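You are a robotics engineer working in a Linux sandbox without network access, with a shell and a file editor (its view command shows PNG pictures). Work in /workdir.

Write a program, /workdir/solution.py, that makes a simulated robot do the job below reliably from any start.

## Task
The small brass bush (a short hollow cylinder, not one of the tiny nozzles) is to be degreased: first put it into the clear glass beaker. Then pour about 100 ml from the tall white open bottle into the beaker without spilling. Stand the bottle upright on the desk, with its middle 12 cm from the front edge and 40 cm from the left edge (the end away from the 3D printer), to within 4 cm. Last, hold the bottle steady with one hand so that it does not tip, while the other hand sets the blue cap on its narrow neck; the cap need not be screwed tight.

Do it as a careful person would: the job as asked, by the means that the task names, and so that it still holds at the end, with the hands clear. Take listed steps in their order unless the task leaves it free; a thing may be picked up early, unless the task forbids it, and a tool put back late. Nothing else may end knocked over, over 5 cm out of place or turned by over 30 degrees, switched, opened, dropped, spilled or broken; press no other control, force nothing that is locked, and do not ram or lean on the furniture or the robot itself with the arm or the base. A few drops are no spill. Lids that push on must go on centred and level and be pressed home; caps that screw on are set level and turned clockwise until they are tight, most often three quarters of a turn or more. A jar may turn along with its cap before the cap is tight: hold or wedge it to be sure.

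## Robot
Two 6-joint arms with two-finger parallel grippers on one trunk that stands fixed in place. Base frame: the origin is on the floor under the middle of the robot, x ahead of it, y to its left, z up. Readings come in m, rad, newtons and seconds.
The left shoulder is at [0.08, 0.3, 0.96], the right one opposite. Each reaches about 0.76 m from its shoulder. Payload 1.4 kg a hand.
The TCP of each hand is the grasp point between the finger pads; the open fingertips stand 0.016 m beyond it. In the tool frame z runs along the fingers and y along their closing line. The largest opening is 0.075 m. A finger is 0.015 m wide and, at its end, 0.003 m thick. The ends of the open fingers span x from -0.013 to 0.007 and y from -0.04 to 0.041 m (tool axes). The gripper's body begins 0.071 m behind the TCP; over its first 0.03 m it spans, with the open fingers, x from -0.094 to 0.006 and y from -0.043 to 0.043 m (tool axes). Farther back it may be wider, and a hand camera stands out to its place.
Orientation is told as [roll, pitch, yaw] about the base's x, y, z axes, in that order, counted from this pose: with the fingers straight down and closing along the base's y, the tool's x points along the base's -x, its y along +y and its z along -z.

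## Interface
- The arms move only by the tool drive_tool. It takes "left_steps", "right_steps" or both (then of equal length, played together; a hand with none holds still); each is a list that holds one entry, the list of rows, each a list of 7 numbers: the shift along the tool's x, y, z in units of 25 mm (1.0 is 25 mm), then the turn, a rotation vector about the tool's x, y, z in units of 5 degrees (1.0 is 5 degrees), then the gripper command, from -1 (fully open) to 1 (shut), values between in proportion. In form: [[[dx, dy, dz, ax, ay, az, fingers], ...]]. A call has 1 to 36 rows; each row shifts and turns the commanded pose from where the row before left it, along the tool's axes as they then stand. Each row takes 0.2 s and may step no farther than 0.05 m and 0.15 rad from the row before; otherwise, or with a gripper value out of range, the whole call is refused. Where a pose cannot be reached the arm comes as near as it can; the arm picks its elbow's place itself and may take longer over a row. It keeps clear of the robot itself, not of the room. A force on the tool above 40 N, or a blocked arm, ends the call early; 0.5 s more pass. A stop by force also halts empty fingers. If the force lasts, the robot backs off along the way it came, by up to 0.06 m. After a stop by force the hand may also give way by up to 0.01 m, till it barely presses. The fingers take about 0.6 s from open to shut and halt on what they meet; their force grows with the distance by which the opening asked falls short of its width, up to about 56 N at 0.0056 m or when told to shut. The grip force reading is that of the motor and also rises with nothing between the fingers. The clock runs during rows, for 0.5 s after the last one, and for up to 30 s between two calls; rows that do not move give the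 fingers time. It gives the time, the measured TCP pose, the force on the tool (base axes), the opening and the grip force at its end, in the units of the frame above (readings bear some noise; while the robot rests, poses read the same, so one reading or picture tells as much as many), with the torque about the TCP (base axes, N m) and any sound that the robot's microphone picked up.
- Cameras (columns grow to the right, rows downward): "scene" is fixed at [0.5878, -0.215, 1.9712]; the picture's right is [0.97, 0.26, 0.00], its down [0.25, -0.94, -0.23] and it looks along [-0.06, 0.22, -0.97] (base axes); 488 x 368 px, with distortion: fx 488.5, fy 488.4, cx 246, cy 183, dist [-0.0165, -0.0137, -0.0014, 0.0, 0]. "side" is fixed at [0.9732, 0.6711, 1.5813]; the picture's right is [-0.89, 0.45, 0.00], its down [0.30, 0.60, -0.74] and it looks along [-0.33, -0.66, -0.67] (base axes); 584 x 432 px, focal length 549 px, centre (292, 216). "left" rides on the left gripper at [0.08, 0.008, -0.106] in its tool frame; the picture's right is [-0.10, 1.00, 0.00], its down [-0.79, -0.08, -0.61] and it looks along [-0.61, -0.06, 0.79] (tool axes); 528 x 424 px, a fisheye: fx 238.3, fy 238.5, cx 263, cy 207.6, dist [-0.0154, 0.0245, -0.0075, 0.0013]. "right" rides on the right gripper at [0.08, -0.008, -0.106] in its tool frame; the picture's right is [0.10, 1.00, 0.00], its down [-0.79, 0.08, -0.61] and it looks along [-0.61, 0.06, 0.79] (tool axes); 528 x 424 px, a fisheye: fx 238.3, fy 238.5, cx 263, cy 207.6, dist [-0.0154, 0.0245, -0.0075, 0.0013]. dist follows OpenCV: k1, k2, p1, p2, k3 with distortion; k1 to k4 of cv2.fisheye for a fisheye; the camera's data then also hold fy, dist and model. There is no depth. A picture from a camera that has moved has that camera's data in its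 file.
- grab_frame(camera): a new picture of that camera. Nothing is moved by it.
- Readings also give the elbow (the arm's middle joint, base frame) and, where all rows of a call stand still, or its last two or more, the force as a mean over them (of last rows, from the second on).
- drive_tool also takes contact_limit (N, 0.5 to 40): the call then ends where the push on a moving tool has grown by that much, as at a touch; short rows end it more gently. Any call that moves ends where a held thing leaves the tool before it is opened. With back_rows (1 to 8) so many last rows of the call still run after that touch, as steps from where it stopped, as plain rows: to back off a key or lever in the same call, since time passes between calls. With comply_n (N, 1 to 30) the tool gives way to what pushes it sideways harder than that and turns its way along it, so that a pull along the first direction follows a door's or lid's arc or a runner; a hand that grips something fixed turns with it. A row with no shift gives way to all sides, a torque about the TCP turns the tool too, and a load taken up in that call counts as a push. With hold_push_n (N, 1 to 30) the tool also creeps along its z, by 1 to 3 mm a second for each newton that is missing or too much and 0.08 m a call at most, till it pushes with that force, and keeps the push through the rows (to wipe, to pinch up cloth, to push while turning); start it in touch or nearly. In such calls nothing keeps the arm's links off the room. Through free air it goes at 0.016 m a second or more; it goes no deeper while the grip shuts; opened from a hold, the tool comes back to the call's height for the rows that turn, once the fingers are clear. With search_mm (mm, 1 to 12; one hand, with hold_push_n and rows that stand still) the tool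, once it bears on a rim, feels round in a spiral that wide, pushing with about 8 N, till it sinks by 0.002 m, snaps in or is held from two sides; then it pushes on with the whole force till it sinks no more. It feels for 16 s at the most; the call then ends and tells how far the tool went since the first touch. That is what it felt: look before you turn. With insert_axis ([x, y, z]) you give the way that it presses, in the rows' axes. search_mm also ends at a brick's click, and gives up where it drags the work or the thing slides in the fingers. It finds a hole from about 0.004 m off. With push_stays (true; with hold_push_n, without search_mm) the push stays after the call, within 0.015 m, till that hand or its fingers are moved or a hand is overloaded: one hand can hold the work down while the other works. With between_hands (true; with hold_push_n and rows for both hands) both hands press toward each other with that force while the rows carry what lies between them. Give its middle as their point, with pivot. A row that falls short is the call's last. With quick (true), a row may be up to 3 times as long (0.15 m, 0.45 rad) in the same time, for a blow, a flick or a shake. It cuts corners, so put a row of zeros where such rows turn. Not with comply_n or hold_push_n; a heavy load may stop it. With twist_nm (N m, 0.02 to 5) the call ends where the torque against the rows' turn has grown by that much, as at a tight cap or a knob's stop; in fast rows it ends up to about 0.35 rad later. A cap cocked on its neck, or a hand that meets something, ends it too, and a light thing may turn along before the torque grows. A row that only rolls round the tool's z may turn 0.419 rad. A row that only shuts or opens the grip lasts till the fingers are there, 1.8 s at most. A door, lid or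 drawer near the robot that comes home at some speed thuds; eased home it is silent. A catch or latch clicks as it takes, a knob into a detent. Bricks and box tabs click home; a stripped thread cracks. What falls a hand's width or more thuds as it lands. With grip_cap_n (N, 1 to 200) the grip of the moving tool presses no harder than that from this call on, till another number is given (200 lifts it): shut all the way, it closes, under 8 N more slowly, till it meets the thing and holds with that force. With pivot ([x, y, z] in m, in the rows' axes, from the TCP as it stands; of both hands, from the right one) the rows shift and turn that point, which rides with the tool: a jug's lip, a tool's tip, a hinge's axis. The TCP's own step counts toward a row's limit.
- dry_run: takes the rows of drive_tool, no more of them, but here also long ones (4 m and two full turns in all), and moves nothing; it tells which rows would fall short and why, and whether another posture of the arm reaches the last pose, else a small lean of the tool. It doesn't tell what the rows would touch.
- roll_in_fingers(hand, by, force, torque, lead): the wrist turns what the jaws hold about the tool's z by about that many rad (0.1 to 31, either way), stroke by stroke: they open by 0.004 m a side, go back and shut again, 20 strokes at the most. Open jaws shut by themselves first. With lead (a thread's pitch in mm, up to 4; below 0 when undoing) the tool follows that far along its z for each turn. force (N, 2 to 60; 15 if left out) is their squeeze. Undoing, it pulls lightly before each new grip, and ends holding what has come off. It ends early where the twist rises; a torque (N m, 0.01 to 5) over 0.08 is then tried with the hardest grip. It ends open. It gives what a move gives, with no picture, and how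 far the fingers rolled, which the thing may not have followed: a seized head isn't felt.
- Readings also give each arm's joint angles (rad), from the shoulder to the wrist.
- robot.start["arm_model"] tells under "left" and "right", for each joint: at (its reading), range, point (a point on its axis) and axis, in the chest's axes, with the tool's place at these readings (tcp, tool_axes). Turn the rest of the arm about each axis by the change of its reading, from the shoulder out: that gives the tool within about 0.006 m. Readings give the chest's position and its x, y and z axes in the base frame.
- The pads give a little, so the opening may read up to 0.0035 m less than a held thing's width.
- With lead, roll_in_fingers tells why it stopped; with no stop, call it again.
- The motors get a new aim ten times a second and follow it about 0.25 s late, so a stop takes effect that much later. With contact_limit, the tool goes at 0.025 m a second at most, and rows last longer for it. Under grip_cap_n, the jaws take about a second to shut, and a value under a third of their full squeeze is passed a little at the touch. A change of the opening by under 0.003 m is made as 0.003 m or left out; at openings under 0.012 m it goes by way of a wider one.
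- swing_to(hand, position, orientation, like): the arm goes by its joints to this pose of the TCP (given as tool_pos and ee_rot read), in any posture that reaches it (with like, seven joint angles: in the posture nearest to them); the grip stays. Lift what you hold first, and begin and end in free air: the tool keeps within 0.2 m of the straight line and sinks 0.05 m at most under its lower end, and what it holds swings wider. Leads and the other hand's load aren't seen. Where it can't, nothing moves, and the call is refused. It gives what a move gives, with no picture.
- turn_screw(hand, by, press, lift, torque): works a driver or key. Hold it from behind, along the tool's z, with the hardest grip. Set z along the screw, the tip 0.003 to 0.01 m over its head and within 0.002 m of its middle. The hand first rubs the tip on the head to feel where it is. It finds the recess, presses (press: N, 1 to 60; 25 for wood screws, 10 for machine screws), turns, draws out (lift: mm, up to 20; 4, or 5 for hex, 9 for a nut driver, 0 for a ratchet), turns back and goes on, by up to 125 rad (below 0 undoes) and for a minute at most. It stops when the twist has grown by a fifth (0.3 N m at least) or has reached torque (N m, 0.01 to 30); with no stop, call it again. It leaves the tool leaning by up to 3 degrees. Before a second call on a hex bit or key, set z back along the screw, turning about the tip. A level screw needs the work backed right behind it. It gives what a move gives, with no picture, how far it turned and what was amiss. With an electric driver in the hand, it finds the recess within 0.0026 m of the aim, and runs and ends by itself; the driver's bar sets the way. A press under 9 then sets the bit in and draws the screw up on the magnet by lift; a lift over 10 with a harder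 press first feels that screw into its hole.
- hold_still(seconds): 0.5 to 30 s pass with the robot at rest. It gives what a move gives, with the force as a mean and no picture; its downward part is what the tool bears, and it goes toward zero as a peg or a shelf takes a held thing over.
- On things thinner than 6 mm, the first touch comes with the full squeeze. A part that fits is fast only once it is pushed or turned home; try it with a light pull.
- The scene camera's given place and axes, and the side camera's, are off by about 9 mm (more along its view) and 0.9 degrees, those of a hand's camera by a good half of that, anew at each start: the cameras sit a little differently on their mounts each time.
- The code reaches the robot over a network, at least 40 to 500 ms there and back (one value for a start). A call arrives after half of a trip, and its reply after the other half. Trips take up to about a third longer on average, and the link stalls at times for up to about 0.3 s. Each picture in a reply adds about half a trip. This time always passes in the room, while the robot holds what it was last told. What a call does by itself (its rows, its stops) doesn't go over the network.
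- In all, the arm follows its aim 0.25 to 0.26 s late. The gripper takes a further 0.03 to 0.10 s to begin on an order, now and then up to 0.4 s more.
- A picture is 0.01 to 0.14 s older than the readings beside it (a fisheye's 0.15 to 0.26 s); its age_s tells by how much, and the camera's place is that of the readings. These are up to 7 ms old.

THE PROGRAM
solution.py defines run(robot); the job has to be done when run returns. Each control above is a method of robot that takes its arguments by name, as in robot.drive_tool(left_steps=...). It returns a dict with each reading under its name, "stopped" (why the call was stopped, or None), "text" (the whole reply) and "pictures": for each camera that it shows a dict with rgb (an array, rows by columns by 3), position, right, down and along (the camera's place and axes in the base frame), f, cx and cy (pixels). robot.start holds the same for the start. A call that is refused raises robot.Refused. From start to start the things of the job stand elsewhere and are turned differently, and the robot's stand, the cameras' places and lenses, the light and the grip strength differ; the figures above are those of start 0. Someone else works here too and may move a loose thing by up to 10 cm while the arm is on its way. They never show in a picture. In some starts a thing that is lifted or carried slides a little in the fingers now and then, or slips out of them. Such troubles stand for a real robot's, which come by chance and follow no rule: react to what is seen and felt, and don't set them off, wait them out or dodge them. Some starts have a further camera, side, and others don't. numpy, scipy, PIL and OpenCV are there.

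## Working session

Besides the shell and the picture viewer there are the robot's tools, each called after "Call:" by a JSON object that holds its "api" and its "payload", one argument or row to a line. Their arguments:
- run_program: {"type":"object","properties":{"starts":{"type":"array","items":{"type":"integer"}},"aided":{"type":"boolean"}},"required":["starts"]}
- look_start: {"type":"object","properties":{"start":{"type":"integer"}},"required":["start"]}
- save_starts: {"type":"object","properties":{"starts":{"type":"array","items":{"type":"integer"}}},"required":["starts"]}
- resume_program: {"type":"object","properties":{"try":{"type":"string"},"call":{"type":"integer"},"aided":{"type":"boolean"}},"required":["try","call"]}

Start 0 reads:
time: 0.0
left_tool_pos: [0.398, 0.3, 0.8849]
left_ee_rot: [0.007, -0.003, -0.009]
left_ft_force: [0.1, -0.4, -0.6]
left_moment: [-0.01, 0.01, -0.01]
left_grip_width: 0.0751
left_grip_force: 0.1
left_joint angles: [0.005, 0.466, 0.0, 1.627, 1.044, 1.578, -0.003]
left_elbow: [0.199, 0.2989, 1.196]
right_tool_pos: [0.3977, -0.2994, 0.8845]
right_ee_rot: [-0.007, -0.004, 0.011]
right_ft_force: [0.1, 0.2, 0.7]
right_moment: [-0.03, -0.01, 0.03]
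right_grip_width: 0.0751
right_grip_force: 0.0
right_joint angles: [0.005, 0.468, 0.0, 1.627, 1.044, 1.578, -0.005]
right_elbow: [0.199, -0.2992, 1.1959]
chest position: [0.0001, -0.0001, 0.9599]
chest axes: [[1.0, 0.0, 0.0], [0.0, 1.0, 0.0], [0.0, 0.0, 1.0]]
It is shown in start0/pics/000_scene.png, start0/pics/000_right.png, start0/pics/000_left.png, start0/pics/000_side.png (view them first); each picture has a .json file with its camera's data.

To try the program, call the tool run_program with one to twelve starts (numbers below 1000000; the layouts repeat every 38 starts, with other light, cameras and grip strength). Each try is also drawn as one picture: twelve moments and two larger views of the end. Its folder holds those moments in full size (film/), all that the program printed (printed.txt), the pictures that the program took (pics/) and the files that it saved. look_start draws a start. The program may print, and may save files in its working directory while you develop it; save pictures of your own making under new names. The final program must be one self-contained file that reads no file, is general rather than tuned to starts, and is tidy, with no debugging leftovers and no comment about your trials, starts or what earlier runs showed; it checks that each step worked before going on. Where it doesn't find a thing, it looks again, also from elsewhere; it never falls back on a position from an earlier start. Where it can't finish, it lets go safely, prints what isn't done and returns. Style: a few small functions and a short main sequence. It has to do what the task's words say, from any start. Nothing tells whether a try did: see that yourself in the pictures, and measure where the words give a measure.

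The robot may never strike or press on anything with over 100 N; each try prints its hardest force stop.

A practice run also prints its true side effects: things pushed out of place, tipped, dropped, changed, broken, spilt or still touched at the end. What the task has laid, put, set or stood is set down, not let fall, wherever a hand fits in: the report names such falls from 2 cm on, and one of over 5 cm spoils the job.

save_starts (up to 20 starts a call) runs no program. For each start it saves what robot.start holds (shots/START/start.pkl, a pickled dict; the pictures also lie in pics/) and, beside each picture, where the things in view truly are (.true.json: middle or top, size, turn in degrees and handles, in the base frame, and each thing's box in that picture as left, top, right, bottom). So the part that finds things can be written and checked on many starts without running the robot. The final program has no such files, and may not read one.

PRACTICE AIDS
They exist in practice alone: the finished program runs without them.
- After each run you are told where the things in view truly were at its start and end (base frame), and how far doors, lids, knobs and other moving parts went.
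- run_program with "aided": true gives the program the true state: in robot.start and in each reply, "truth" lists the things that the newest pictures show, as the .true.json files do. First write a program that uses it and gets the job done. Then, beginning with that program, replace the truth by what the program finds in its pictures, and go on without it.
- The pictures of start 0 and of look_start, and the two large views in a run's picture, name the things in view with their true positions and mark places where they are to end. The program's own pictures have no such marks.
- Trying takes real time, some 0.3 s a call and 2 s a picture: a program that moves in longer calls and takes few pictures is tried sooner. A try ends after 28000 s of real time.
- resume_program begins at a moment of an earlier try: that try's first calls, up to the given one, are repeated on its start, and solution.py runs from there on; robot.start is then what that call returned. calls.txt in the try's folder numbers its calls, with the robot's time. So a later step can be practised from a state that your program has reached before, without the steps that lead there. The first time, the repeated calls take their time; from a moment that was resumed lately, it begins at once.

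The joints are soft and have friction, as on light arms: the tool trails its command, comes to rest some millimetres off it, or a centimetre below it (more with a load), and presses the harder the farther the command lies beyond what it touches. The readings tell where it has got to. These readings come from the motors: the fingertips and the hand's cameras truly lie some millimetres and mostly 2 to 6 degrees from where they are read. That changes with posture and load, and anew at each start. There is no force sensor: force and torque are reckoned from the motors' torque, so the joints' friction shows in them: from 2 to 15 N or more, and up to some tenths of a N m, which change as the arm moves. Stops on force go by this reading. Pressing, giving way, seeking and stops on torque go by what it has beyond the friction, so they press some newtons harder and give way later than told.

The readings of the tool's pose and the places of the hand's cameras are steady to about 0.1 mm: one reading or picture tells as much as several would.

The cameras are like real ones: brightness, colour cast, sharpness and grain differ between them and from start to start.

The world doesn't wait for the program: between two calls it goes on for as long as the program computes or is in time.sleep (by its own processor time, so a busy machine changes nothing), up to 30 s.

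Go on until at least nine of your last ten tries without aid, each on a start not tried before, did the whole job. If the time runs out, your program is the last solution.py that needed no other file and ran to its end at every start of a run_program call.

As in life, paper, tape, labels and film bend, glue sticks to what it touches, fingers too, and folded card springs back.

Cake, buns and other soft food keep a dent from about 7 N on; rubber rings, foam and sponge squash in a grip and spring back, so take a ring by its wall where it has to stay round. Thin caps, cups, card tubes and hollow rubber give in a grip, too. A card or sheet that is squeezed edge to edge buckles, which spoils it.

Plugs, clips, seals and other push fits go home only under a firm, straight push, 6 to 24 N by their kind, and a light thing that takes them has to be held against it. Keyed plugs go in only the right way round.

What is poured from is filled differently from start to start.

```bash
cd /workdir; ls -laR . | head -50; cat start0/pics/*.json; python3 -c "import numpy, scipy, cv2, PIL; print(numpy.__version__, scipy.__version__, cv2.__version__, PIL.__version__)"; nproc; free -g; python3 --version; pip list 2>/dev/null
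```

```text
.:
total 16
drwxr-xr-x  4 agent agent 4096 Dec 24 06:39 .
drwxr-xr-x 22 root  root  4096 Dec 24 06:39 ..
drwxr-xr-x  2 agent agent 4096 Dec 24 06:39 pics
drwxr-xr-x  3 agent agent 4096 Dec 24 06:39 start0

./pics:
total 8
drwxr-xr-x 2 agent agent 4096 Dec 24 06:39 .
drwxr-xr-x 4 agent agent 4096 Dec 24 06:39 ..

./start0:
total 12
drwxr-xr-x 3 agent agent 4096 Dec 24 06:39 .
drwxr-xr-x 4 agent agent 4096 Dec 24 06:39 ..
drwxr-xr-x 2 agent agent 4096 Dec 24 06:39 pics

./start0/pics:
total 1448
drwxr-xr-x 2 agent agent   4096 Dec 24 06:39 .
drwxr-xr-x 3 agent agent   4096 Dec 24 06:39 ..
-rw-r--r-- 1 agent agent    274 Jan  1  1970 000_left.json
-rw-r--r-- 1 agent agent 357432 Jan  1  1970 000_left.png
-rw-r--r-- 1 agent agent    275 Jan  1  1970 000_right.json
-rw-r--r-- 1 agent agent 344499 Jan  1  1970 000_right.png
-rw-r--r-- 1 agent agent    274 Jan  1  1970 000_scene.json
-rw-r--r-- 1 agent agent 309701 Jan  1  1970 000_scene.png
-rw-r--r-- 1 agent agent    198 Jan  1  1970 000_side.json
-rw-r--r-- 1 agent agent 436035 Jan  1  1970 000_side.png
{"position": [0.3179, 0.3081, 0.9905], "right": [0.1056, 0.9944, 0.0075], "down": [0.783, -0.0878, 0.6158], "along": [0.613, -0.0591, -0.7878], "f": 238.3, "cx": 263.0, "cy": 207.6, "fy": 238.5, "dist": [-0.0154, 0.0245, -0.0075, 0.0013], "model": "fisheye", "age_s": 0.176}{"position": [0.3176, -0.307, 0.9908], "right": [-0.1078, 0.9941, -0.008], "down": [0.7833, 0.0899, 0.6152], "along": [0.6123, 0.0602, -0.7884], "f": 238.3, "cx": 263.0, "cy": 207.6, "fy": 238.5, "dist": [-0.0154, 0.0245, -0.0075, 0.0013], "model": "fisheye", "age_s": 0.194}{"position": [0.5878, -0.215, 1.9712], "right": [0.9655, 0.2604, 0.0], "down": [0.2536, -0.9402, -0.2273], "along": [-0.0592, 0.2194, -0.9738], "f": 488.5, "cx": 246.0, "cy":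 183.0, "fy": 488.4, "dist": [-0.0165, -0.0137, -0.0014, 0.0, 0], "model": "radial", "age_s": 0.014}{"position": [0.9732, 0.6711, 1.5813], "right": [-0.8943, 0.4475, 0.0], "down": [0.2999, 0.5993, -0.7422], "along": [-0.3321, -0.6638, -0.6701], "f": 549.2, "cx": 292.0, "cy": 216.0, "age_s": 0.039}2.3.5 1.16.1 4.12.0 12.3.0
2
               total        used        free      shared  buff/cache   available
Mem:               3           0           3           0           0           3
Swap:              0           0           0
Python 3.13.15
```

View /workdir/start0/pics/000_scene.png

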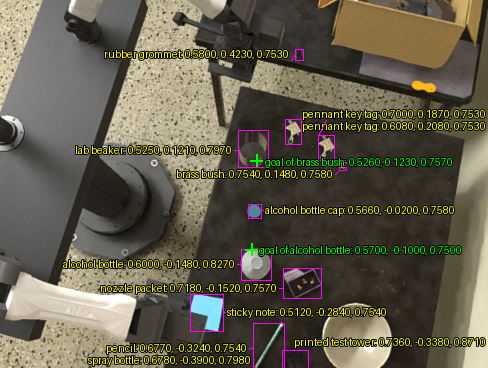

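View /workdir/start0/pics/000_side.png

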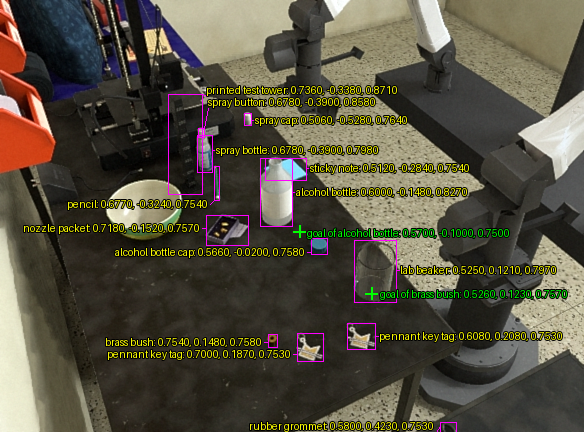

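View /workdir/start0/pics/000_left.png

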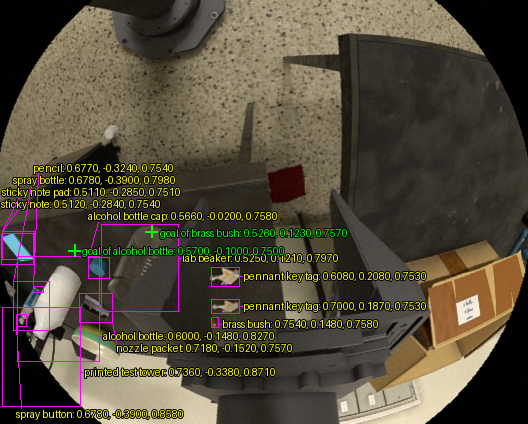

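View /workdir/start0/pics/000_right.png

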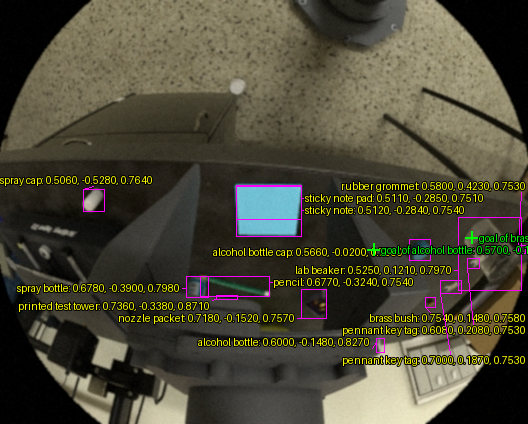

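Call:
{"api": "save_starts", "payload": {
  "starts": [0,1,2,3,4,5,6,7,8,9,10,11,12,13,14,15,16,17,18,19]
}}

```text
shots/0: start.pkl, pics/000_scene.true.json, pics/000_right.true.json, pics/000_left.true.json, pics/000_side.true.json
shots/1: start.pkl, pics/000_scene.true.json, pics/000_right.true.json, pics/000_left.true.json, pics/000_side.true.json
shots/2: start.pkl, pics/000_scene.true.json, pics/000_right.true.json, pics/000_left.true.json, pics/000_side.true.json
shots/3: start.pkl, pics/000_scene.true.json, pics/000_right.true.json, pics/000_left.true.json, pics/000_side.true.json
shots/4: start.pkl, pics/000_scene.true.json, pics/000_right.true.json, pics/000_left.true.json, pics/000_side.true.json
shots/5: start.pkl, pics/000_scene.true.json, pics/000_right.true.json, pics/000_left.true.json, pics/000_side.true.json
shots/6: start.pkl, pics/000_scene.true.json, pics/000_right.true.json, pics/000_left.true.json, pics/000_side.true.json
shots/7: start.pkl, pics/000_scene.true.json, pics/000_right.true.json, pics/000_left.true.json, pics/000_side.true.json
shots/8: start.pkl, pics/000_scene.true.json, pics/000_right.true.json, pics/000_left.true.json, pics/000_side.true.json
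shots/9: start.pkl, pics/000_scene.true.json, pics/000_right.true.json, pics/000_left.true.json, pics/000_side.true.json
shots/10: start.pkl, pics/000_scene.true.json, pics/000_right.true.json, pics/000_left.true.json, pics/000_side.true.json
shots/11: start.pkl, pics/000_scene.true.json, pics/000_right.true.json, pics/000_left.true.json, pics/000_side.true.json
shots/12: start.pkl, pics/000_scene.true.json, pics/000_right.true.json, pics/000_left.true.json, pics/000_side.true.json
shots/13: start.pkl, pics/000_scene.true.json, pics/000_right.true.json, pics/000_left.true.json, pics/000_side.true.json
shots/14: start.pkl, pics/000_scene.true.json, pics/000_right.true.json, pics/000_left.true.json, pics/000_side.true.json
shots/15: start.pkl, pics/000_scene.true.json, pics/000_right.true.json, pics/000_left.true.json, pics/000_side.true.json
shots/16: start.pkl, pics/000_scene.true.json, pics/000_right.true.json, pics/000_left.true.json, pics/000_side.true.json
shots/17: start.pkl, pics/000_scene.true.json, pics/000_right.true.json, pics/000_left.true.json, pics/000_side.true.json
shots/18: start.pkl, pics/000_scene.true.json, pics/000_right.true.json, pics/000_left.true.json, pics/000_side.true.json
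shots/19: start.pkl, pics/000_scene.true.json, pics/000_right.true.json, pics/000_left.true.json, pics/000_side.true.json
```

```bash
cd /workdir; ls -R shots/0; cat shots/0/pics/000_scene.true.json; echo; cat shots/0/pics/000_side.true.json; python3 -c "
import pickle
d=pickle.load(open('shots/0/start.pkl','rb'))
for k,v in d.items():
    if k=='pictures':
        for c,p in v.items(): print(c,{a:(b.shape if a=='rgb' else b) for a,b in p.items()})
    else: print(k,repr(v))
"
```

```text
shots/0:
pics
start.pkl

shots/0/pics:
000_left.json
000_left.png
000_left.true.json
000_right.json
000_right.png
000_right.true.json
000_scene.json
000_scene.png
000_scene.true.json
000_side.json
000_side.png
000_side.true.json
{"time_s": 0.0, "things": [{"name": "brass bush", "centre": [0.754, 0.148, 0.758], "size": [0.016, 0.016, 0.016], "yaw": 34.0, "tilt": 0, "foot_top_z": [0.75, 0.766], "box": [339, 162, 346, 170]}, {"name": "lab beaker", "centre": [0.525, 0.121, 0.797], "size": [0.075, 0.071, 0.095], "yaw": 68.0, "tilt": 0, "foot_top_z": [0.75, 0.845], "box": [238, 130, 268, 167]}, {"name": "alcohol bottle", "centre": [0.6, -0.148, 0.827], "size": [0.066, 0.066, 0.155], "yaw": -15.0, "tilt": 0, "foot_top_z": [0.75, 0.905], "box": [241, 249, 271, 280]}, {"name": "black desk top", "top": [0.75, -0.08, 0.75], "size": [0.72, 0.56], "yaw": -90.0}, {"name": "alcohol bottle cap", "centre": [0.566, -0.02, 0.758], "size": [0.033, 0.033, 0.016], "yaw": -90.0, "tilt": 0, "foot_top_z": [0.75, 0.766], "box": [248, 204, 261, 218]}, {"name": "sticky note", "centre": [0.512, -0.284, 0.754], "corners": [[0.552, -0.319, 0.754], [0.546, -0.244, 0.754], [0.471, -0.25, 0.753], [0.477, -0.325, 0.753]], "top_z": 0.754, "own_corners": [[0.471, -0.25, 0.753], [0.477, -0.325, 0.753], [0.552, -0.319, 0.754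], [0.546, -0.244, 0.754]], "lies_open": 1.0, "box": [190, 294, 223, 331]}, {"name": "sticky note pad", "centre": [0.511, -0.285, 0.751], "size": [0.076, 0.076, 0.003], "yaw": -85.0, "tilt": 0, "foot_top_z": [0.75, 0.753]}, {"name": "rubber grommet", "centre": [0.58, 0.423, 0.753], "size": [0.022, 0.032, 0.006], "yaw": 0.0, "tilt": 0, "foot_top_z": [0.75, 0.756], "box": [295, 49, 303, 60]}, {"name": "pennant key tag", "centre": [0.608, 0.208, 0.753], "size": [0.045, 0.058, 0.005], "yaw": -137.0, "tilt": 0, "foot_top_z": [0.75, 0.755], "box": [285, 119, 301, 144]}, {"name": "spray cap", "centre": [0.506, -0.528, 0.764], "size": [0.019, 0.019, 0.029], "yaw": -90.0, "tilt": 0, "foot_top_z": [0.75, 0.779]}, {"name": "spray button", "centre": [0.678, -0.39, 0.858], "handles": [[0.678, -0.39, 0.864]], "moves": "slides", "axis": [0.0, 0.0, -1.0], "now": -0.0, "shut_open": [0.0, 0.004]}, {"name": "spray bottle", "centre": [0.678, -0.39, 0.798], "size": [0.031, 0.031, 0.096], "yaw": -142.0, "tilt": 0, "foot_top_z": [0.75, 0.846], "box": [257, 368, 268, 372]}, {"name": "pencil", "centre": [0.677, -0.324, 0.754], "size": [0.127, 0.007, 0.008], "yaw": -108.0, "tilt": 30, "foot_top_z": [0.748, 0.759], "box": [253, 323, 284, 372]}, {"name": "printed test tower", "centre": [0.736, -0.338, 0.871], "size": [0.04, 0.04, 0.242], "yaw": -82.0, "tilt": 0, "foot_top_z": [0.75, 0.992], "box": [282, 350, 308, 372]}, {"name": "pennant key tag", "centre": [0.7, 0.187, 0.753], "size": [0.045, 0.058, 0.005], "yaw": -142.0, "tilt": 0, "foot_top_z": [0.75, 0.755], "box": [318, 135, 334, 160]}, {"name": "nozzle packet", "centre": [0.718, -0.152, 0.757], "size": [0.072, 0.064, 0.014], "yaw": -140.0, "tilt": 0, "foot_top_z": [0.75, 0.764], "box": [283, 268, 321, 298]}]}
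{"time_s": 0.0, "things": [{"name": "brass bush", "centre": [0.754, 0.148, 0.758], "size": [0.016, 0.016, 0.016], "yaw": 34.0, "tilt": 0, "foot_top_z": [0.75, 0.766], "box": [268, 334, 277, 347]}, {"name": "lab beaker", "centre": [0.525, 0.121, 0.797], "size": [0.075, 0.071, 0.095], "yaw": 68.0, "tilt": 0, "foot_top_z": [0.75, 0.845], "box": [354, 240, 396, 302]}, {"name": "alcohol bottle", "centre": [0.6, -0.148, 0.827], "size": [0.066, 0.066, 0.155], "yaw": -15.0, "tilt": 0, "foot_top_z": [0.75, 0.905], "box": [260, 158, 292, 226]}, {"name": "black desk top", "top": [0.75, -0.08, 0.75], "size": [0.72, 0.56], "yaw": -90.0}, {"name": "alcohol bottle cap", "centre": [0.566, -0.02, 0.758], "size": [0.033, 0.033, 0.016], "yaw": -90.0, "tilt": 0, "foot_top_z": [0.75, 0.766], "box": [311, 238, 327, 254]}, {"name": "sticky note", "centre": [0.512, -0.284, 0.754], "corners": [[0.552, -0.319, 0.754], [0.546, -0.244, 0.754], [0.471, -0.25, 0.753], [0.477, -0.325, 0.753]], "top_z": 0.754, "own_corners": [[0.471, -0.25, 0.753], [0.477, -0.325, 0.753], [0.552, -0.319, 0.754], [0.546, -0.244, 0.754]], "lies_open": 1.0, "box": [265, 158, 306, 180]}, {"name": "sticky note pad", "centre": [0.511, -0.285, 0.751], "size": [0.076, 0.076, 0.003], "yaw": -85.0, "tilt": 0, "foot_top_z": [0.75, 0.753]}, {"name": "rubber grommet", "centre": [0.58, 0.423, 0.753], "size": [0.022, 0.032, 0.006], "yaw": 0.0, "tilt": 0, "foot_top_z": [0.75, 0.756], "box": [440, 422, 456, 432]}, {"name": "pennant key tag", "centre": [0.608, 0.208, 0.753], "size": [0.045, 0.058, 0.005], "yaw": -137.0, "tilt": 0, "foot_top_z": [0.75, 0.755], "box": [347, 323, 375, 349]}, {"name": "spray cap", "centre": [0.506, -0.528, 0.764], "size": [0.019, 0.019, 0.029], "yaw": -90.0, "tilt": 0, "foot_top_z": [0.75, 0.779], "box": [244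, 113, 251, 125]}, {"name": "spray button", "centre": [0.678, -0.39, 0.858], "handles": [[0.678, -0.39, 0.864]], "moves": "slides", "axis": [0.0, 0.0, -1.0], "now": -0.0, "shut_open": [0.0, 0.004], "box": [198, 128, 204, 137]}, {"name": "spray bottle", "centre": [0.678, -0.39, 0.798], "size": [0.031, 0.031, 0.096], "yaw": -142.0, "tilt": 0, "foot_top_z": [0.75, 0.846], "box": [197, 135, 212, 172]}, {"name": "pencil", "centre": [0.677, -0.324, 0.754], "size": [0.127, 0.007, 0.008], "yaw": -108.0, "tilt": 30, "foot_top_z": [0.748, 0.759], "box": [214, 166, 219, 200]}, {"name": "printed test tower", "centre": [0.736, -0.338, 0.871], "size": [0.04, 0.04, 0.242], "yaw": -82.0, "tilt": 0, "foot_top_z": [0.75, 0.992], "box": [168, 94, 202, 194]}, {"name": "pennant key tag", "centre": [0.7, 0.187, 0.753], "size": [0.045, 0.058, 0.005], "yaw": -142.0, "tilt": 0, "foot_top_z": [0.75, 0.755], "box": [297, 333, 323, 361]}, {"name": "nozzle packet", "centre": [0.718, -0.152, 0.757], "size": [0.072, 0.064, 0.014], "yaw": -140.0, "tilt": 0, "foot_top_z": [0.75, 0.764], "box": [206, 215, 248, 245]}]}stopped None
text 'time: 0.0\nleft_tool_pos: [0.398, 0.3, 0.8849]\nleft_ee_rot: [0.007, -0.003, -0.009]\nleft_ft_force: [0.1, -0.4, -0.6]\nleft_moment: [-0.01, 0.01, -0.01]\nleft_grip_width: 0.0751\nleft_grip_force: 0.1\nleft_joint angles: [0.005, 0.466, 0.0, 1.627, 1.044, 1.578, -0.003]\nleft_elbow: [0.199, 0.2989, 1.196]\nright_tool_pos: [0.3977, -0.2994, 0.8845]\nright_ee_rot: [-0.007, -0.004, 0.011]\nright_ft_force: [0.1, 0.2, 0.7]\nright_moment: [-0.03, -0.01, 0.03]\nright_grip_width: 0.0751\nright_grip_force: 0.0\nright_joint angles: [0.005, 0.468, 0.0, 1.627, 1.044, 1.578, -0.005]\nright_elbow: [0.199, -0.2992, 1.1959]\nchest position: [0.0001, -0.0001, 0.9599]\nchest axes: [[1.0, 0.0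, 0.0], [0.0, 1.0, 0.0], [0.0, 0.0, 1.0]]'
time 0.0
left_tool_pos [0.398, 0.3, 0.8849]
left_ee_rot [0.007, -0.003, -0.009]
left_ft_force [0.1, -0.4, -0.6]
left_moment [-0.01, 0.01, -0.01]
left_grip_width 0.0751
left_grip_force 0.1
left_joint angles [0.005, 0.466, 0.0, 1.627, 1.044, 1.578, -0.003]
left_elbow [0.199, 0.2989, 1.196]
right_tool_pos [0.3977, -0.2994, 0.8845]
right_ee_rot [-0.007, -0.004, 0.011]
right_ft_force [0.1, 0.2, 0.7]
right_moment [-0.03, -0.01, 0.03]
right_grip_width 0.0751
right_grip_force 0.0
right_joint angles [0.005, 0.468, 0.0, 1.627, 1.044, 1.578, -0.005]
right_elbow [0.199, -0.2992, 1.1959]
chest position [0.0001, -0.0001, 0.9599]
chest axes [[1.0, 0.0, 0.0], [0.0, 1.0, 0.0], [0.0, 0.0, 1.0]]
scene {'position': array([ 0.5878, -0.215 ,  1.9712]), 'right': array([0.9655, 0.2604, 0.    ]), 'down': array([ 0.2536, -0.9402, -0.2273]), 'along': array([-0.0592,  0.2194, -0.9738]), 'f': 488.5, 'cx': 246.0, 'cy': 183.0, 'fy': 488.4, 'dist': array([-0.0165, -0.0137, -0.0014,  0.    ,  0.    ]), 'model': 'radial', 'age_s': 0.014, 'rgb': (368, 488, 3)}
right {'position': array([ 0.3176, -0.307 ,  0.9908]), 'right': array([-0.1078,  0.9941, -0.008 ]), 'down': array([0.7833, 0.0899, 0.6152]), 'along': array([ 0.6123,  0.0602, -0.7884]), 'f': 238.3, 'cx': 263.0, 'cy': 207.6, 'fy': 238.5, 'dist': array([-0.0154,  0.0245, -0.0075,  0.0013]), 'model': 'fisheye', 'age_s': 0.194, 'rgb': (424, 528, 3)}
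left {'position': array([0.3179, 0.3081, 0.9905]), 'right': array([0.1056, 0.9944, 0.0075]), 'down': array([ 0.783 , -0.0878,  0.6158]), 'along': array([ 0.613 , -0.0591, -0.7878]), 'f': 238.3, 'cx': 263.0, 'cy': 207.6, 'fy': 238.5, 'dist': array([-0.0154,  0.0245, -0.0075,  0.0013]), 'model': 'fisheye', 'age_s': 0.176, 'rgb': (424, 528, 3)}
side {'position': array([0.9732, 0.6711, 1.5813]), 'right': array([-0.8943,  0.4475,  0.    ]), 'down': array([ 0.2999,  0.5993, -0.7422]), 'along': array([-0.3321, -0.6638, -0.6701]), 'f': 549.2, 'cx': 292.0, 'cy': 216.0, 'age_s': 0.039, 'rgb': (432, 584, 3)}
arm_model {'left': {'at': [0.00471, 0.46635, 0.0, 1.62752, 1.04353, 1.57813, -0.00367], 'range': [[-2.58309, 3.01942], [-1.53589, 2.05949], [0.0, 0.0], [0.03491, 3.05433], [-1.53589, 1.53589], [0.03491, 3.10669], [-2.05949, 2.05949]], 'point': [[0.06, 0.3, -0.0409], [0.08, 0.2999, 0.0], [0.08, 0.2999, 0.0], [0.1987, 0.2993, 0.2358], [0.4409, 0.2982, 0.1654], [0.4807, 0.298, 0.0915], [0.4414, 0.2985, 0.0561]], 'axis': [[0.0, 0.0, -1.0], [0.0047, 1.0, 0.0], [0.0, 0.0, 0.0], [0.0047, 1.0, 0.0], [0.0047, 1.0, 0.0], [1.0, -0.0047, 0.0041], [-0.0041, -0.0073, 1.0]], 'slides': [False, False, False, False, False, False, False], 'tcp': [0.3979, 0.2998, -0.0751], 'tool_axes': [[-1.0, 0.0084, -0.0041], [0.0084, 0.9999, 0.0073], [0.0041, 0.0073, -1.0]]}, 'right': {'at': [0.00576, 0.46757, 0.0, 1.62734, 1.04336, 1.57813, -0.00471], 'range': [[-2.58309, 3.01942], [-1.53589, 2.05949], [0.0, 0.0], [0.03491, 3.05433], [-1.53589, 1.53589], [0.03491, 3.10669], [-2.05949, 2.05949]], 'point': [[0.06, -0.3, -0.0409], [0.08, -0.2999, 0.0], [0.08, -0.2999, 0.0], [0.199, -0.2992, 0.2357], [0.4411, -0.2978, 0.165], [0.4809, -0.2976, 0.0911], [0.4415, -0.2981, 0.0557]], 'axis': [[0.0, 0.0, 1.0], [-0.0058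, 1.0, 0.0], [0.0, 0.0, 0.0], [-0.0058, 1.0, 0.0], [-0.0058, 1.0, 0.0], [-1.0, -0.0058, -0.0032], [0.0032, -0.0073, -1.0]], 'slides': [False, False, False, False, False, False, False], 'tcp': [0.3979, -0.2995, -0.0755], 'tool_axes': [[-0.9999, -0.0104, -0.0031], [-0.0104, 0.9999, -0.0073], [0.0032, -0.0073, -1.0]]}}
```

Call:
{"api": "save_starts", "payload": {
  "starts": [20,21,22,23,24,25,26,27,28,29,30,31,32,33,34,35,36,37,38,39]
}}

```text
shots/20: start.pkl, pics/000_scene.true.json, pics/000_right.true.json, pics/000_left.true.json, pics/000_side.true.json
shots/21: start.pkl, pics/000_scene.true.json, pics/000_right.true.json, pics/000_left.true.json, pics/000_side.true.json
shots/22: start.pkl, pics/000_scene.true.json, pics/000_right.true.json, pics/000_left.true.json, pics/000_side.true.json
shots/23: start.pkl, pics/000_scene.true.json, pics/000_right.true.json, pics/000_left.true.json, pics/000_side.true.json
shots/24: start.pkl, pics/000_scene.true.json, pics/000_right.true.json, pics/000_left.true.json, pics/000_side.true.json
shots/25: start.pkl, pics/000_scene.true.json, pics/000_right.true.json, pics/000_left.true.json, pics/000_side.true.json
shots/26: start.pkl, pics/000_scene.true.json, pics/000_right.true.json, pics/000_left.true.json, pics/000_side.true.json
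shots/27: start.pkl, pics/000_scene.true.json, pics/000_right.true.json, pics/000_left.true.json, pics/000_side.true.json
shots/28: start.pkl, pics/000_scene.true.json, pics/000_right.true.json, pics/000_left.true.json, pics/000_side.true.json
shots/29: start.pkl, pics/000_scene.true.json, pics/000_right.true.json, pics/000_left.true.json, pics/000_side.true.json
shots/30: start.pkl, pics/000_scene.true.json, pics/000_right.true.json, pics/000_left.true.json, pics/000_side.true.json
shots/31: start.pkl, pics/000_scene.true.json, pics/000_right.true.json, pics/000_left.true.json, pics/000_side.true.json
shots/32: start.pkl, pics/000_scene.true.json, pics/000_right.true.json, pics/000_left.true.json, pics/000_side.true.json
shots/33: start.pkl, pics/000_scene.true.json, pics/000_right.true.json, pics/000_left.true.json, pics/000_side.true.json
shots/34: start.pkl, pics/000_scene.true.json, pics/000_right.true.json, pics/000_left.true.json, pics/000_side.true.json
shots/35: start.pkl, pics/000_scene.true.json, pics/000_right.true.json, pics/000_left.true.json, pics/000_side.true.json
shots/36: start.pkl, pics/000_scene.true.json, pics/000_right.true.json, pics/000_left.true.json, pics/000_side.true.json
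shots/37: start.pkl, pics/000_scene.true.json, pics/000_right.true.json, pics/000_left.true.json, pics/000_side.true.json
shots/38: start.pkl, pics/000_scene.true.json, pics/000_right.true.json, pics/000_left.true.json, pics/000_side.true.json
shots/39: start.pkl, pics/000_scene.true.json, pics/000_right.true.json, pics/000_left.true.json, pics/000_side.true.json
```

```bash
cd /workdir; mkdir -p dev v; cat > dev/summ.py <<'E'
import json,glob,pickle,sys,os
import numpy as np
def truth(s):
    T={}
    for f in sorted(glob.glob(f'shots/{s}/pics/*.true.json')):
        for t in json.load(open(f))['things']:
            k=t['name']
            c=t.get('centre',t.get('top'))
            if k in T and np.linalg.norm(np.array(T[k].get('centre',T[k].get('top')))-c)>0.002: k=k+'2'
            T.setdefault(k,t)
    return T
if __name__=='__main__':
  for s in sorted(int(x) for x in os.listdir('shots')):
    T=truth(s); d=pickle.load(open(f'shots/{s}/start.pkl','rb'))
    g=lambda n: (T[n].get('centre',T[n].get('top')) if n in T else None)
    print(s,'side' in d['pictures'],'desk',g('black desk top'),T['black desk top']['yaw'],T['black desk top']['size'],'bush',g('brass bush'),T.get('brass bush',{}).get('tilt'),'beak',g('lab beaker'),'bot',g('alcohol bottle'),'cap',g('alcohol bottle cap'),'tower',g('printed test tower'))
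E
python3 dev/summ.py
```

```text
0 True desk [0.75, -0.08, 0.75] -90.0 [0.72, 0.56] bush [0.754, 0.148, 0.758] 0 beak [0.525, 0.121, 0.797] bot [0.6, -0.148, 0.827] cap [0.566, -0.02, 0.758] tower [0.736, -0.338, 0.871]
1 True desk [0.65, -0.08, 0.75] -90.0 [0.72, 0.56] bush [0.672, 0.146, 0.758] 0 beak [0.547, 0.036, 0.797] bot [0.375, -0.129, 0.827] cap [0.42, 0.041, 0.758] tower [0.636, -0.338, 0.871]
2 True desk [0.55, -0.13, 0.75] -90.0 [0.72, 0.56] bush [0.701, 0.031, 0.758] 0 beak [0.435, 0.0, 0.797] bot [0.318, -0.111, 0.827] cap [0.403, -0.07, 0.758] tower [0.536, -0.388, 0.871]
3 True desk [0.7, -0.08, 0.75] -90.0 [0.72, 0.56] bush [0.725, 0.19, 0.758] 0 beak [0.565, 0.106, 0.797] bot [0.46, -0.147, 0.827] cap [0.528, -0.02, 0.758] tower [0.686, -0.338, 0.871]
4 True desk [0.7, -0.08, 0.75] -90.0 [0.72, 0.56] bush [0.703, 0.148, 0.758] 0 beak [0.547, 0.126, 0.797] bot [0.526, -0.091, 0.827] cap [0.47, 0.037, 0.758] tower [0.686, -0.338, 0.871]
5 True desk [0.7, -0.08, 0.75] -90.0 [0.72, 0.56] bush [0.657, -0.061, 0.758] 0 beak [0.594, 0.023, 0.797] bot [0.548, -0.1, 0.827] cap [0.47, -0.054, 0.758] tower [0.686, -0.338, 0.871]
6 True desk [0.75, -0.08, 0.75] -90.0 [0.72, 0.56] bush [0.72, 0.113, 0.758] 0 beak [0.676, 0.018, 0.797] bot [0.495, -0.13, 0.827] cap [0.564, -0.02, 0.758] tower [0.736, -0.338, 0.871]
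7 True desk [0.55, -0.13, 0.75] -90.0 [0.72, 0.56] bush [0.662, 0.034, 0.758] 0 beak [0.475, -0.042, 0.797] bot [0.334, -0.117, 0.827] cap [0.32, -0.035, 0.758] tower [0.536, -0.388, 0.871]
8 True desk [0.65, -0.13, 0.75] -90.0 [0.72, 0.56] bush [0.715, -0.087, 0.758] 0 beak [0.475, -0.045, 0.797] bot [0.479, -0.252, 0.827] cap [0.42, -0.131, 0.758] tower [0.636, -0.388, 0.871]
9 True desk [0.75, -0.08, 0.75] -90.0 [0.72, 0.56] bush [0.711, 0.064, 0.758] 0 beak [0.569, 0.089, 0.797] bot [0.541, -0.195, 0.827] cap [0.578, -0.02, 0.758] tower [0.736, -0.338, 0.871]
10 True desk [0.7, -0.08, 0.75] -90.0 [0.72, 0.56] bush [0.66, 0.036, 0.758] 0 beak [0.592, 0.095, 0.797] bot [0.475, -0.171, 0.827] cap [0.47, 0.02, 0.758] tower [0.686, -0.338, 0.871]
11 True desk [0.45, -0.13, 0.75] -90.0 [0.72, 0.56] bush [0.639, 0.094, 0.758] 0 beak [0.461, -0.085, 0.797] bot [0.274, -0.185, 0.827] cap [0.337, -0.07, 0.758] tower [0.436, -0.388, 0.871]
12 True desk [0.7, -0.03, 0.75] -90.0 [0.72, 0.56] bush [0.7, 0.169, 0.758] 0 beak [0.646, 0.036, 0.797] bot [0.505, -0.141, 0.827] cap [0.536, 0.03, 0.758] tower [0.686, -0.288, 0.871]
13 True desk [0.55, -0.03, 0.75] -90.0 [0.72, 0.56] bush [0.739, 0.052, 0.758] 0 beak [0.389, 0.17, 0.797] bot [0.293, -0.072, 0.827] cap [0.429, 0.03, 0.758] tower [0.536, -0.288, 0.871]
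14 True desk [0.65, -0.13, 0.75] -90.0 [0.72, 0.56] bush [0.553, 0.108, 0.758] 0 beak [0.524, 0.033, 0.797] bot [0.463, -0.192, 0.827] cap [0.42, -0.038, 0.758] tower [0.636, -0.388, 0.871]
15 True desk [0.7, -0.03, 0.75] -90.0 [0.72, 0.56] bush [0.757, 0.225, 0.758] 0 beak [0.56, 0.126, 0.797] bot [0.529, -0.05, 0.827] cap [0.512, 0.03, 0.758] tower [0.686, -0.288, 0.871]
16 True desk [0.65, -0.08, 0.75] -90.0 [0.72, 0.56] bush [0.717, -0.032, 0.758] 0 beak [0.691, 0.161, 0.797] bot [0.396, -0.151, 0.827] cap [0.553, -0.02, 0.758] tower [0.636, -0.338, 0.871]
17 True desk [0.6, 0.02, 0.75] -90.0 [0.72, 0.56] bush [0.768, 0.221, 0.758] 0 beak [0.55, 0.172, 0.797] bot [0.332, 0.08, 0.827] cap [0.445, 0.08, 0.758] tower [0.586, -0.238, 0.871]
18 True desk [0.65, -0.13, 0.75] -90.0 [0.72, 0.56] bush [0.684, 0.096, 0.758] 0 beak [0.607, 0.042, 0.797] bot [0.389, -0.134, 0.827] cap [0.523, -0.07, 0.758] tower [0.636, -0.388, 0.871]
19 True desk [0.65, -0.08, 0.75] -90.0 [0.72, 0.56] bush [0.576, -0.035, 0.758] 0 beak [0.545, 0.075, 0.797] bot [0.52, -0.165, 0.827] cap [0.454, -0.02, 0.758] tower [0.636, -0.338, 0.871]
20 True desk [0.7, -0.13, 0.75] -90.0 [0.72, 0.56] bush [0.616, -0.02, 0.758] 0 beak [0.491, 0.028, 0.797] bot [0.444, -0.118, 0.827] cap [0.526, -0.07, 0.758] tower [0.686, -0.388, 0.871]
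21 True desk [0.65, -0.13, 0.75] -90.0 [0.72, 0.56] bush [0.683, -0.082, 0.758] 0 beak [0.562, 0.045, 0.797] bot [0.508, -0.217, 0.827] cap [0.42, -0.119, 0.758] tower [0.636, -0.388, 0.871]
22 True desk [0.65, -0.08, 0.75] -90.0 [0.72, 0.56] bush [0.567, 0.135, 0.758] 0 beak [0.455, 0.074, 0.797] bot [0.405, -0.181, 0.827] cap [0.42, -0.077, 0.758] tower [0.636, -0.338, 0.871]
23 True desk [0.75, -0.08, 0.75] -90.0 [0.72, 0.56] bush [0.674, 0.093, 0.758] 0 beak [0.732, 0.019, 0.797] bot [0.495, -0.034, 0.827] cap [0.592, -0.02, 0.758] tower [0.736, -0.338, 0.871]
24 True desk [0.65, -0.13, 0.75] -90.0 [0.72, 0.56] bush [0.659, 0.032, 0.758] 0 beak [0.556, -0.04, 0.797] bot [0.405, -0.159, 0.827] cap [0.42, -0.04, 0.758] tower [0.636, -0.388, 0.871]
25 True desk [0.75, -0.03, 0.75] -90.0 [0.72, 0.56] bush [0.77, 0.174, 0.758] 0 beak [0.678, 0.072, 0.797] bot [0.527, -0.076, 0.827] cap [0.52, 0.077, 0.758] tower [0.736, -0.288, 0.871]
26 True desk [0.55, -0.03, 0.75] -90.0 [0.72, 0.56] bush [0.719, 0.12, 0.758] 0 beak [0.327, 0.133, 0.797] bot [0.341, -0.122, 0.827] cap [0.371, 0.03, 0.758] tower [0.536, -0.288, 0.871]
27 True desk [0.65, -0.08, 0.75] -90.0 [0.72, 0.56] bush [0.701, 0.104, 0.758] 0 beak [0.52, 0.089, 0.797] bot [0.503, -0.129, 0.827] cap [0.42, -0.055, 0.758] tower [0.636, -0.338, 0.871]
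28 True desk [0.7, -0.03, 0.75] -90.0 [0.72, 0.56] bush [0.655, 0.182, 0.758] 0 beak [0.611, 0.086, 0.797] bot [0.562, -0.111, 0.827] cap [0.47, 0.002, 0.758] tower [0.686, -0.288, 0.871]
29 True desk [0.65, -0.08, 0.75] -90.0 [0.72, 0.56] bush [0.617, 0.058, 0.758] 0 beak [0.523, 0.007, 0.797] bot [0.419, -0.159, 0.827] cap [0.42, -0.063, 0.758] tower [0.636, -0.338, 0.871]
30 True desk [0.7, -0.03, 0.75] -90.0 [0.72, 0.56] bush [0.753, 0.109, 0.758] 0 beak [0.771, 0.014, 0.797] bot [0.451, -0.053, 0.827] cap [0.593, 0.03, 0.758] tower [0.686, -0.288, 0.871]
31 True desk [0.7, -0.13, 0.75] -90.0 [0.72, 0.56] bush [0.657, 0.011, 0.758] 0 beak [0.457, 0.02, 0.797] bot [0.461, -0.231, 0.827] cap [0.47, -0.115, 0.758] tower [0.686, -0.388, 0.871]
32 True desk [0.7, -0.08, 0.75] -90.0 [0.72, 0.56] bush [0.737, 0.118, 0.758] 0 beak [0.646, -0.043, 0.797] bot [0.544, -0.253, 0.827] cap [0.557, -0.02, 0.758] tower [0.686, -0.338, 0.871]
33 True desk [0.7, -0.08, 0.75] -90.0 [0.72, 0.56] bush [0.74, 0.134, 0.758] 0 beak [0.632, 0.045, 0.797] bot [0.56, -0.186, 0.827] cap [0.532, -0.02, 0.758] tower [0.686, -0.338, 0.871]
34 True desk [0.65, -0.08, 0.75] -90.0 [0.72, 0.56] bush [0.751, 0.127, 0.758] 0 beak [0.574, 0.01, 0.797] bot [0.398, -0.083, 0.827] cap [0.489, -0.02, 0.758] tower [0.636, -0.338, 0.871]
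35 True desk [0.6, 0.02, 0.75] -90.0 [0.72, 0.56] bush [0.702, 0.038, 0.758] 0 beak [0.629, 0.12, 0.797] bot [0.352, 0.068, 0.827] cap [0.45, 0.08, 0.758] tower [0.586, -0.238, 0.871]
36 True desk [0.5, -0.08, 0.75] -90.0 [0.72, 0.56] bush [0.606, 0.095, 0.758] 0 beak [0.493, -0.037, 0.797] bot [0.267, -0.153, 0.827] cap [0.376, -0.02, 0.758] tower [0.486, -0.338, 0.871]
37 True desk [0.65, -0.03, 0.75] -90.0 [0.72, 0.56] bush [0.718, 0.052, 0.758] 0 beak [0.448, 0.073, 0.797] bot [0.428, -0.151, 0.827] cap [0.42, -0.033, 0.758] tower [0.636, -0.288, 0.871]
38 True desk [0.75, -0.08, 0.75] -90.0 [0.72, 0.56] bush [0.754, 0.148, 0.758] 0 beak [0.525, 0.121, 0.797] bot [0.6, -0.148, 0.827] cap [0.566, -0.02, 0.758] tower [0.736, -0.338, 0.871]
39 True desk [0.65, -0.08, 0.75] -90.0 [0.72, 0.56] bush [0.672, 0.146, 0.758] 0 beak [0.547, 0.036, 0.797] bot [0.375, -0.129, 0.827] cap [0.42, 0.041, 0.758] tower [0.636, -0.338, 0.871]
```

```bash
cd /workdir; cat > dev/mont.py <<'E'
import sys,cv2,numpy as np
def mont(files,out,cols=3,scale=1.0,labels=None):
    ims=[]
    for i,f in enumerate(files):
        im=cv2.imread(f) if isinstance(f,str) else f
        im=cv2.resize(im,None,fx=scale,fy=scale,interpolation=cv2.INTER_CUBIC)
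        cv2.putText(im,labels[i] if labels else (f[-28:] if isinstance(f,str) else str(i)),(3,14),0,0.45,(0,255,255),1)
        ims.append(im)
    h=max(i.shape[0] for i in ims); w=max(i.shape[1] for i in ims)
    rows=(len(ims)+cols-1)//cols
    M=np.zeros((rows*h,cols*w,3),np.uint8)
    for i,im in enumerate(ims): M[i//cols*h:i//cols*h+im.shape[0],i%cols*w:i%cols*w+im.shape[1]]=im
    cv2.imwrite(out,M)
if __name__=='__main__':
    mont(sys.argv[4:],sys.argv[1],int(sys.argv[2]),float(sys.argv[3]))
E
python3 dev/mont.py v/a.png 4 1 $(for i in 0 1 2 3 4 5 6 7 8 9 10 11; do echo shots/$i/pics/000_scene.png; done); python3 dev/mont.py v/b.png 3 1 $(for i in 0 1 2 3 4 5 6 7 8 ; do echo shots/$i/pics/000_side.png; done); python3 dev/mont.py v/c.png 2 1.8 shots/0/pics/000_{scene,side,left,right}.png
```

```text
(no output)
```

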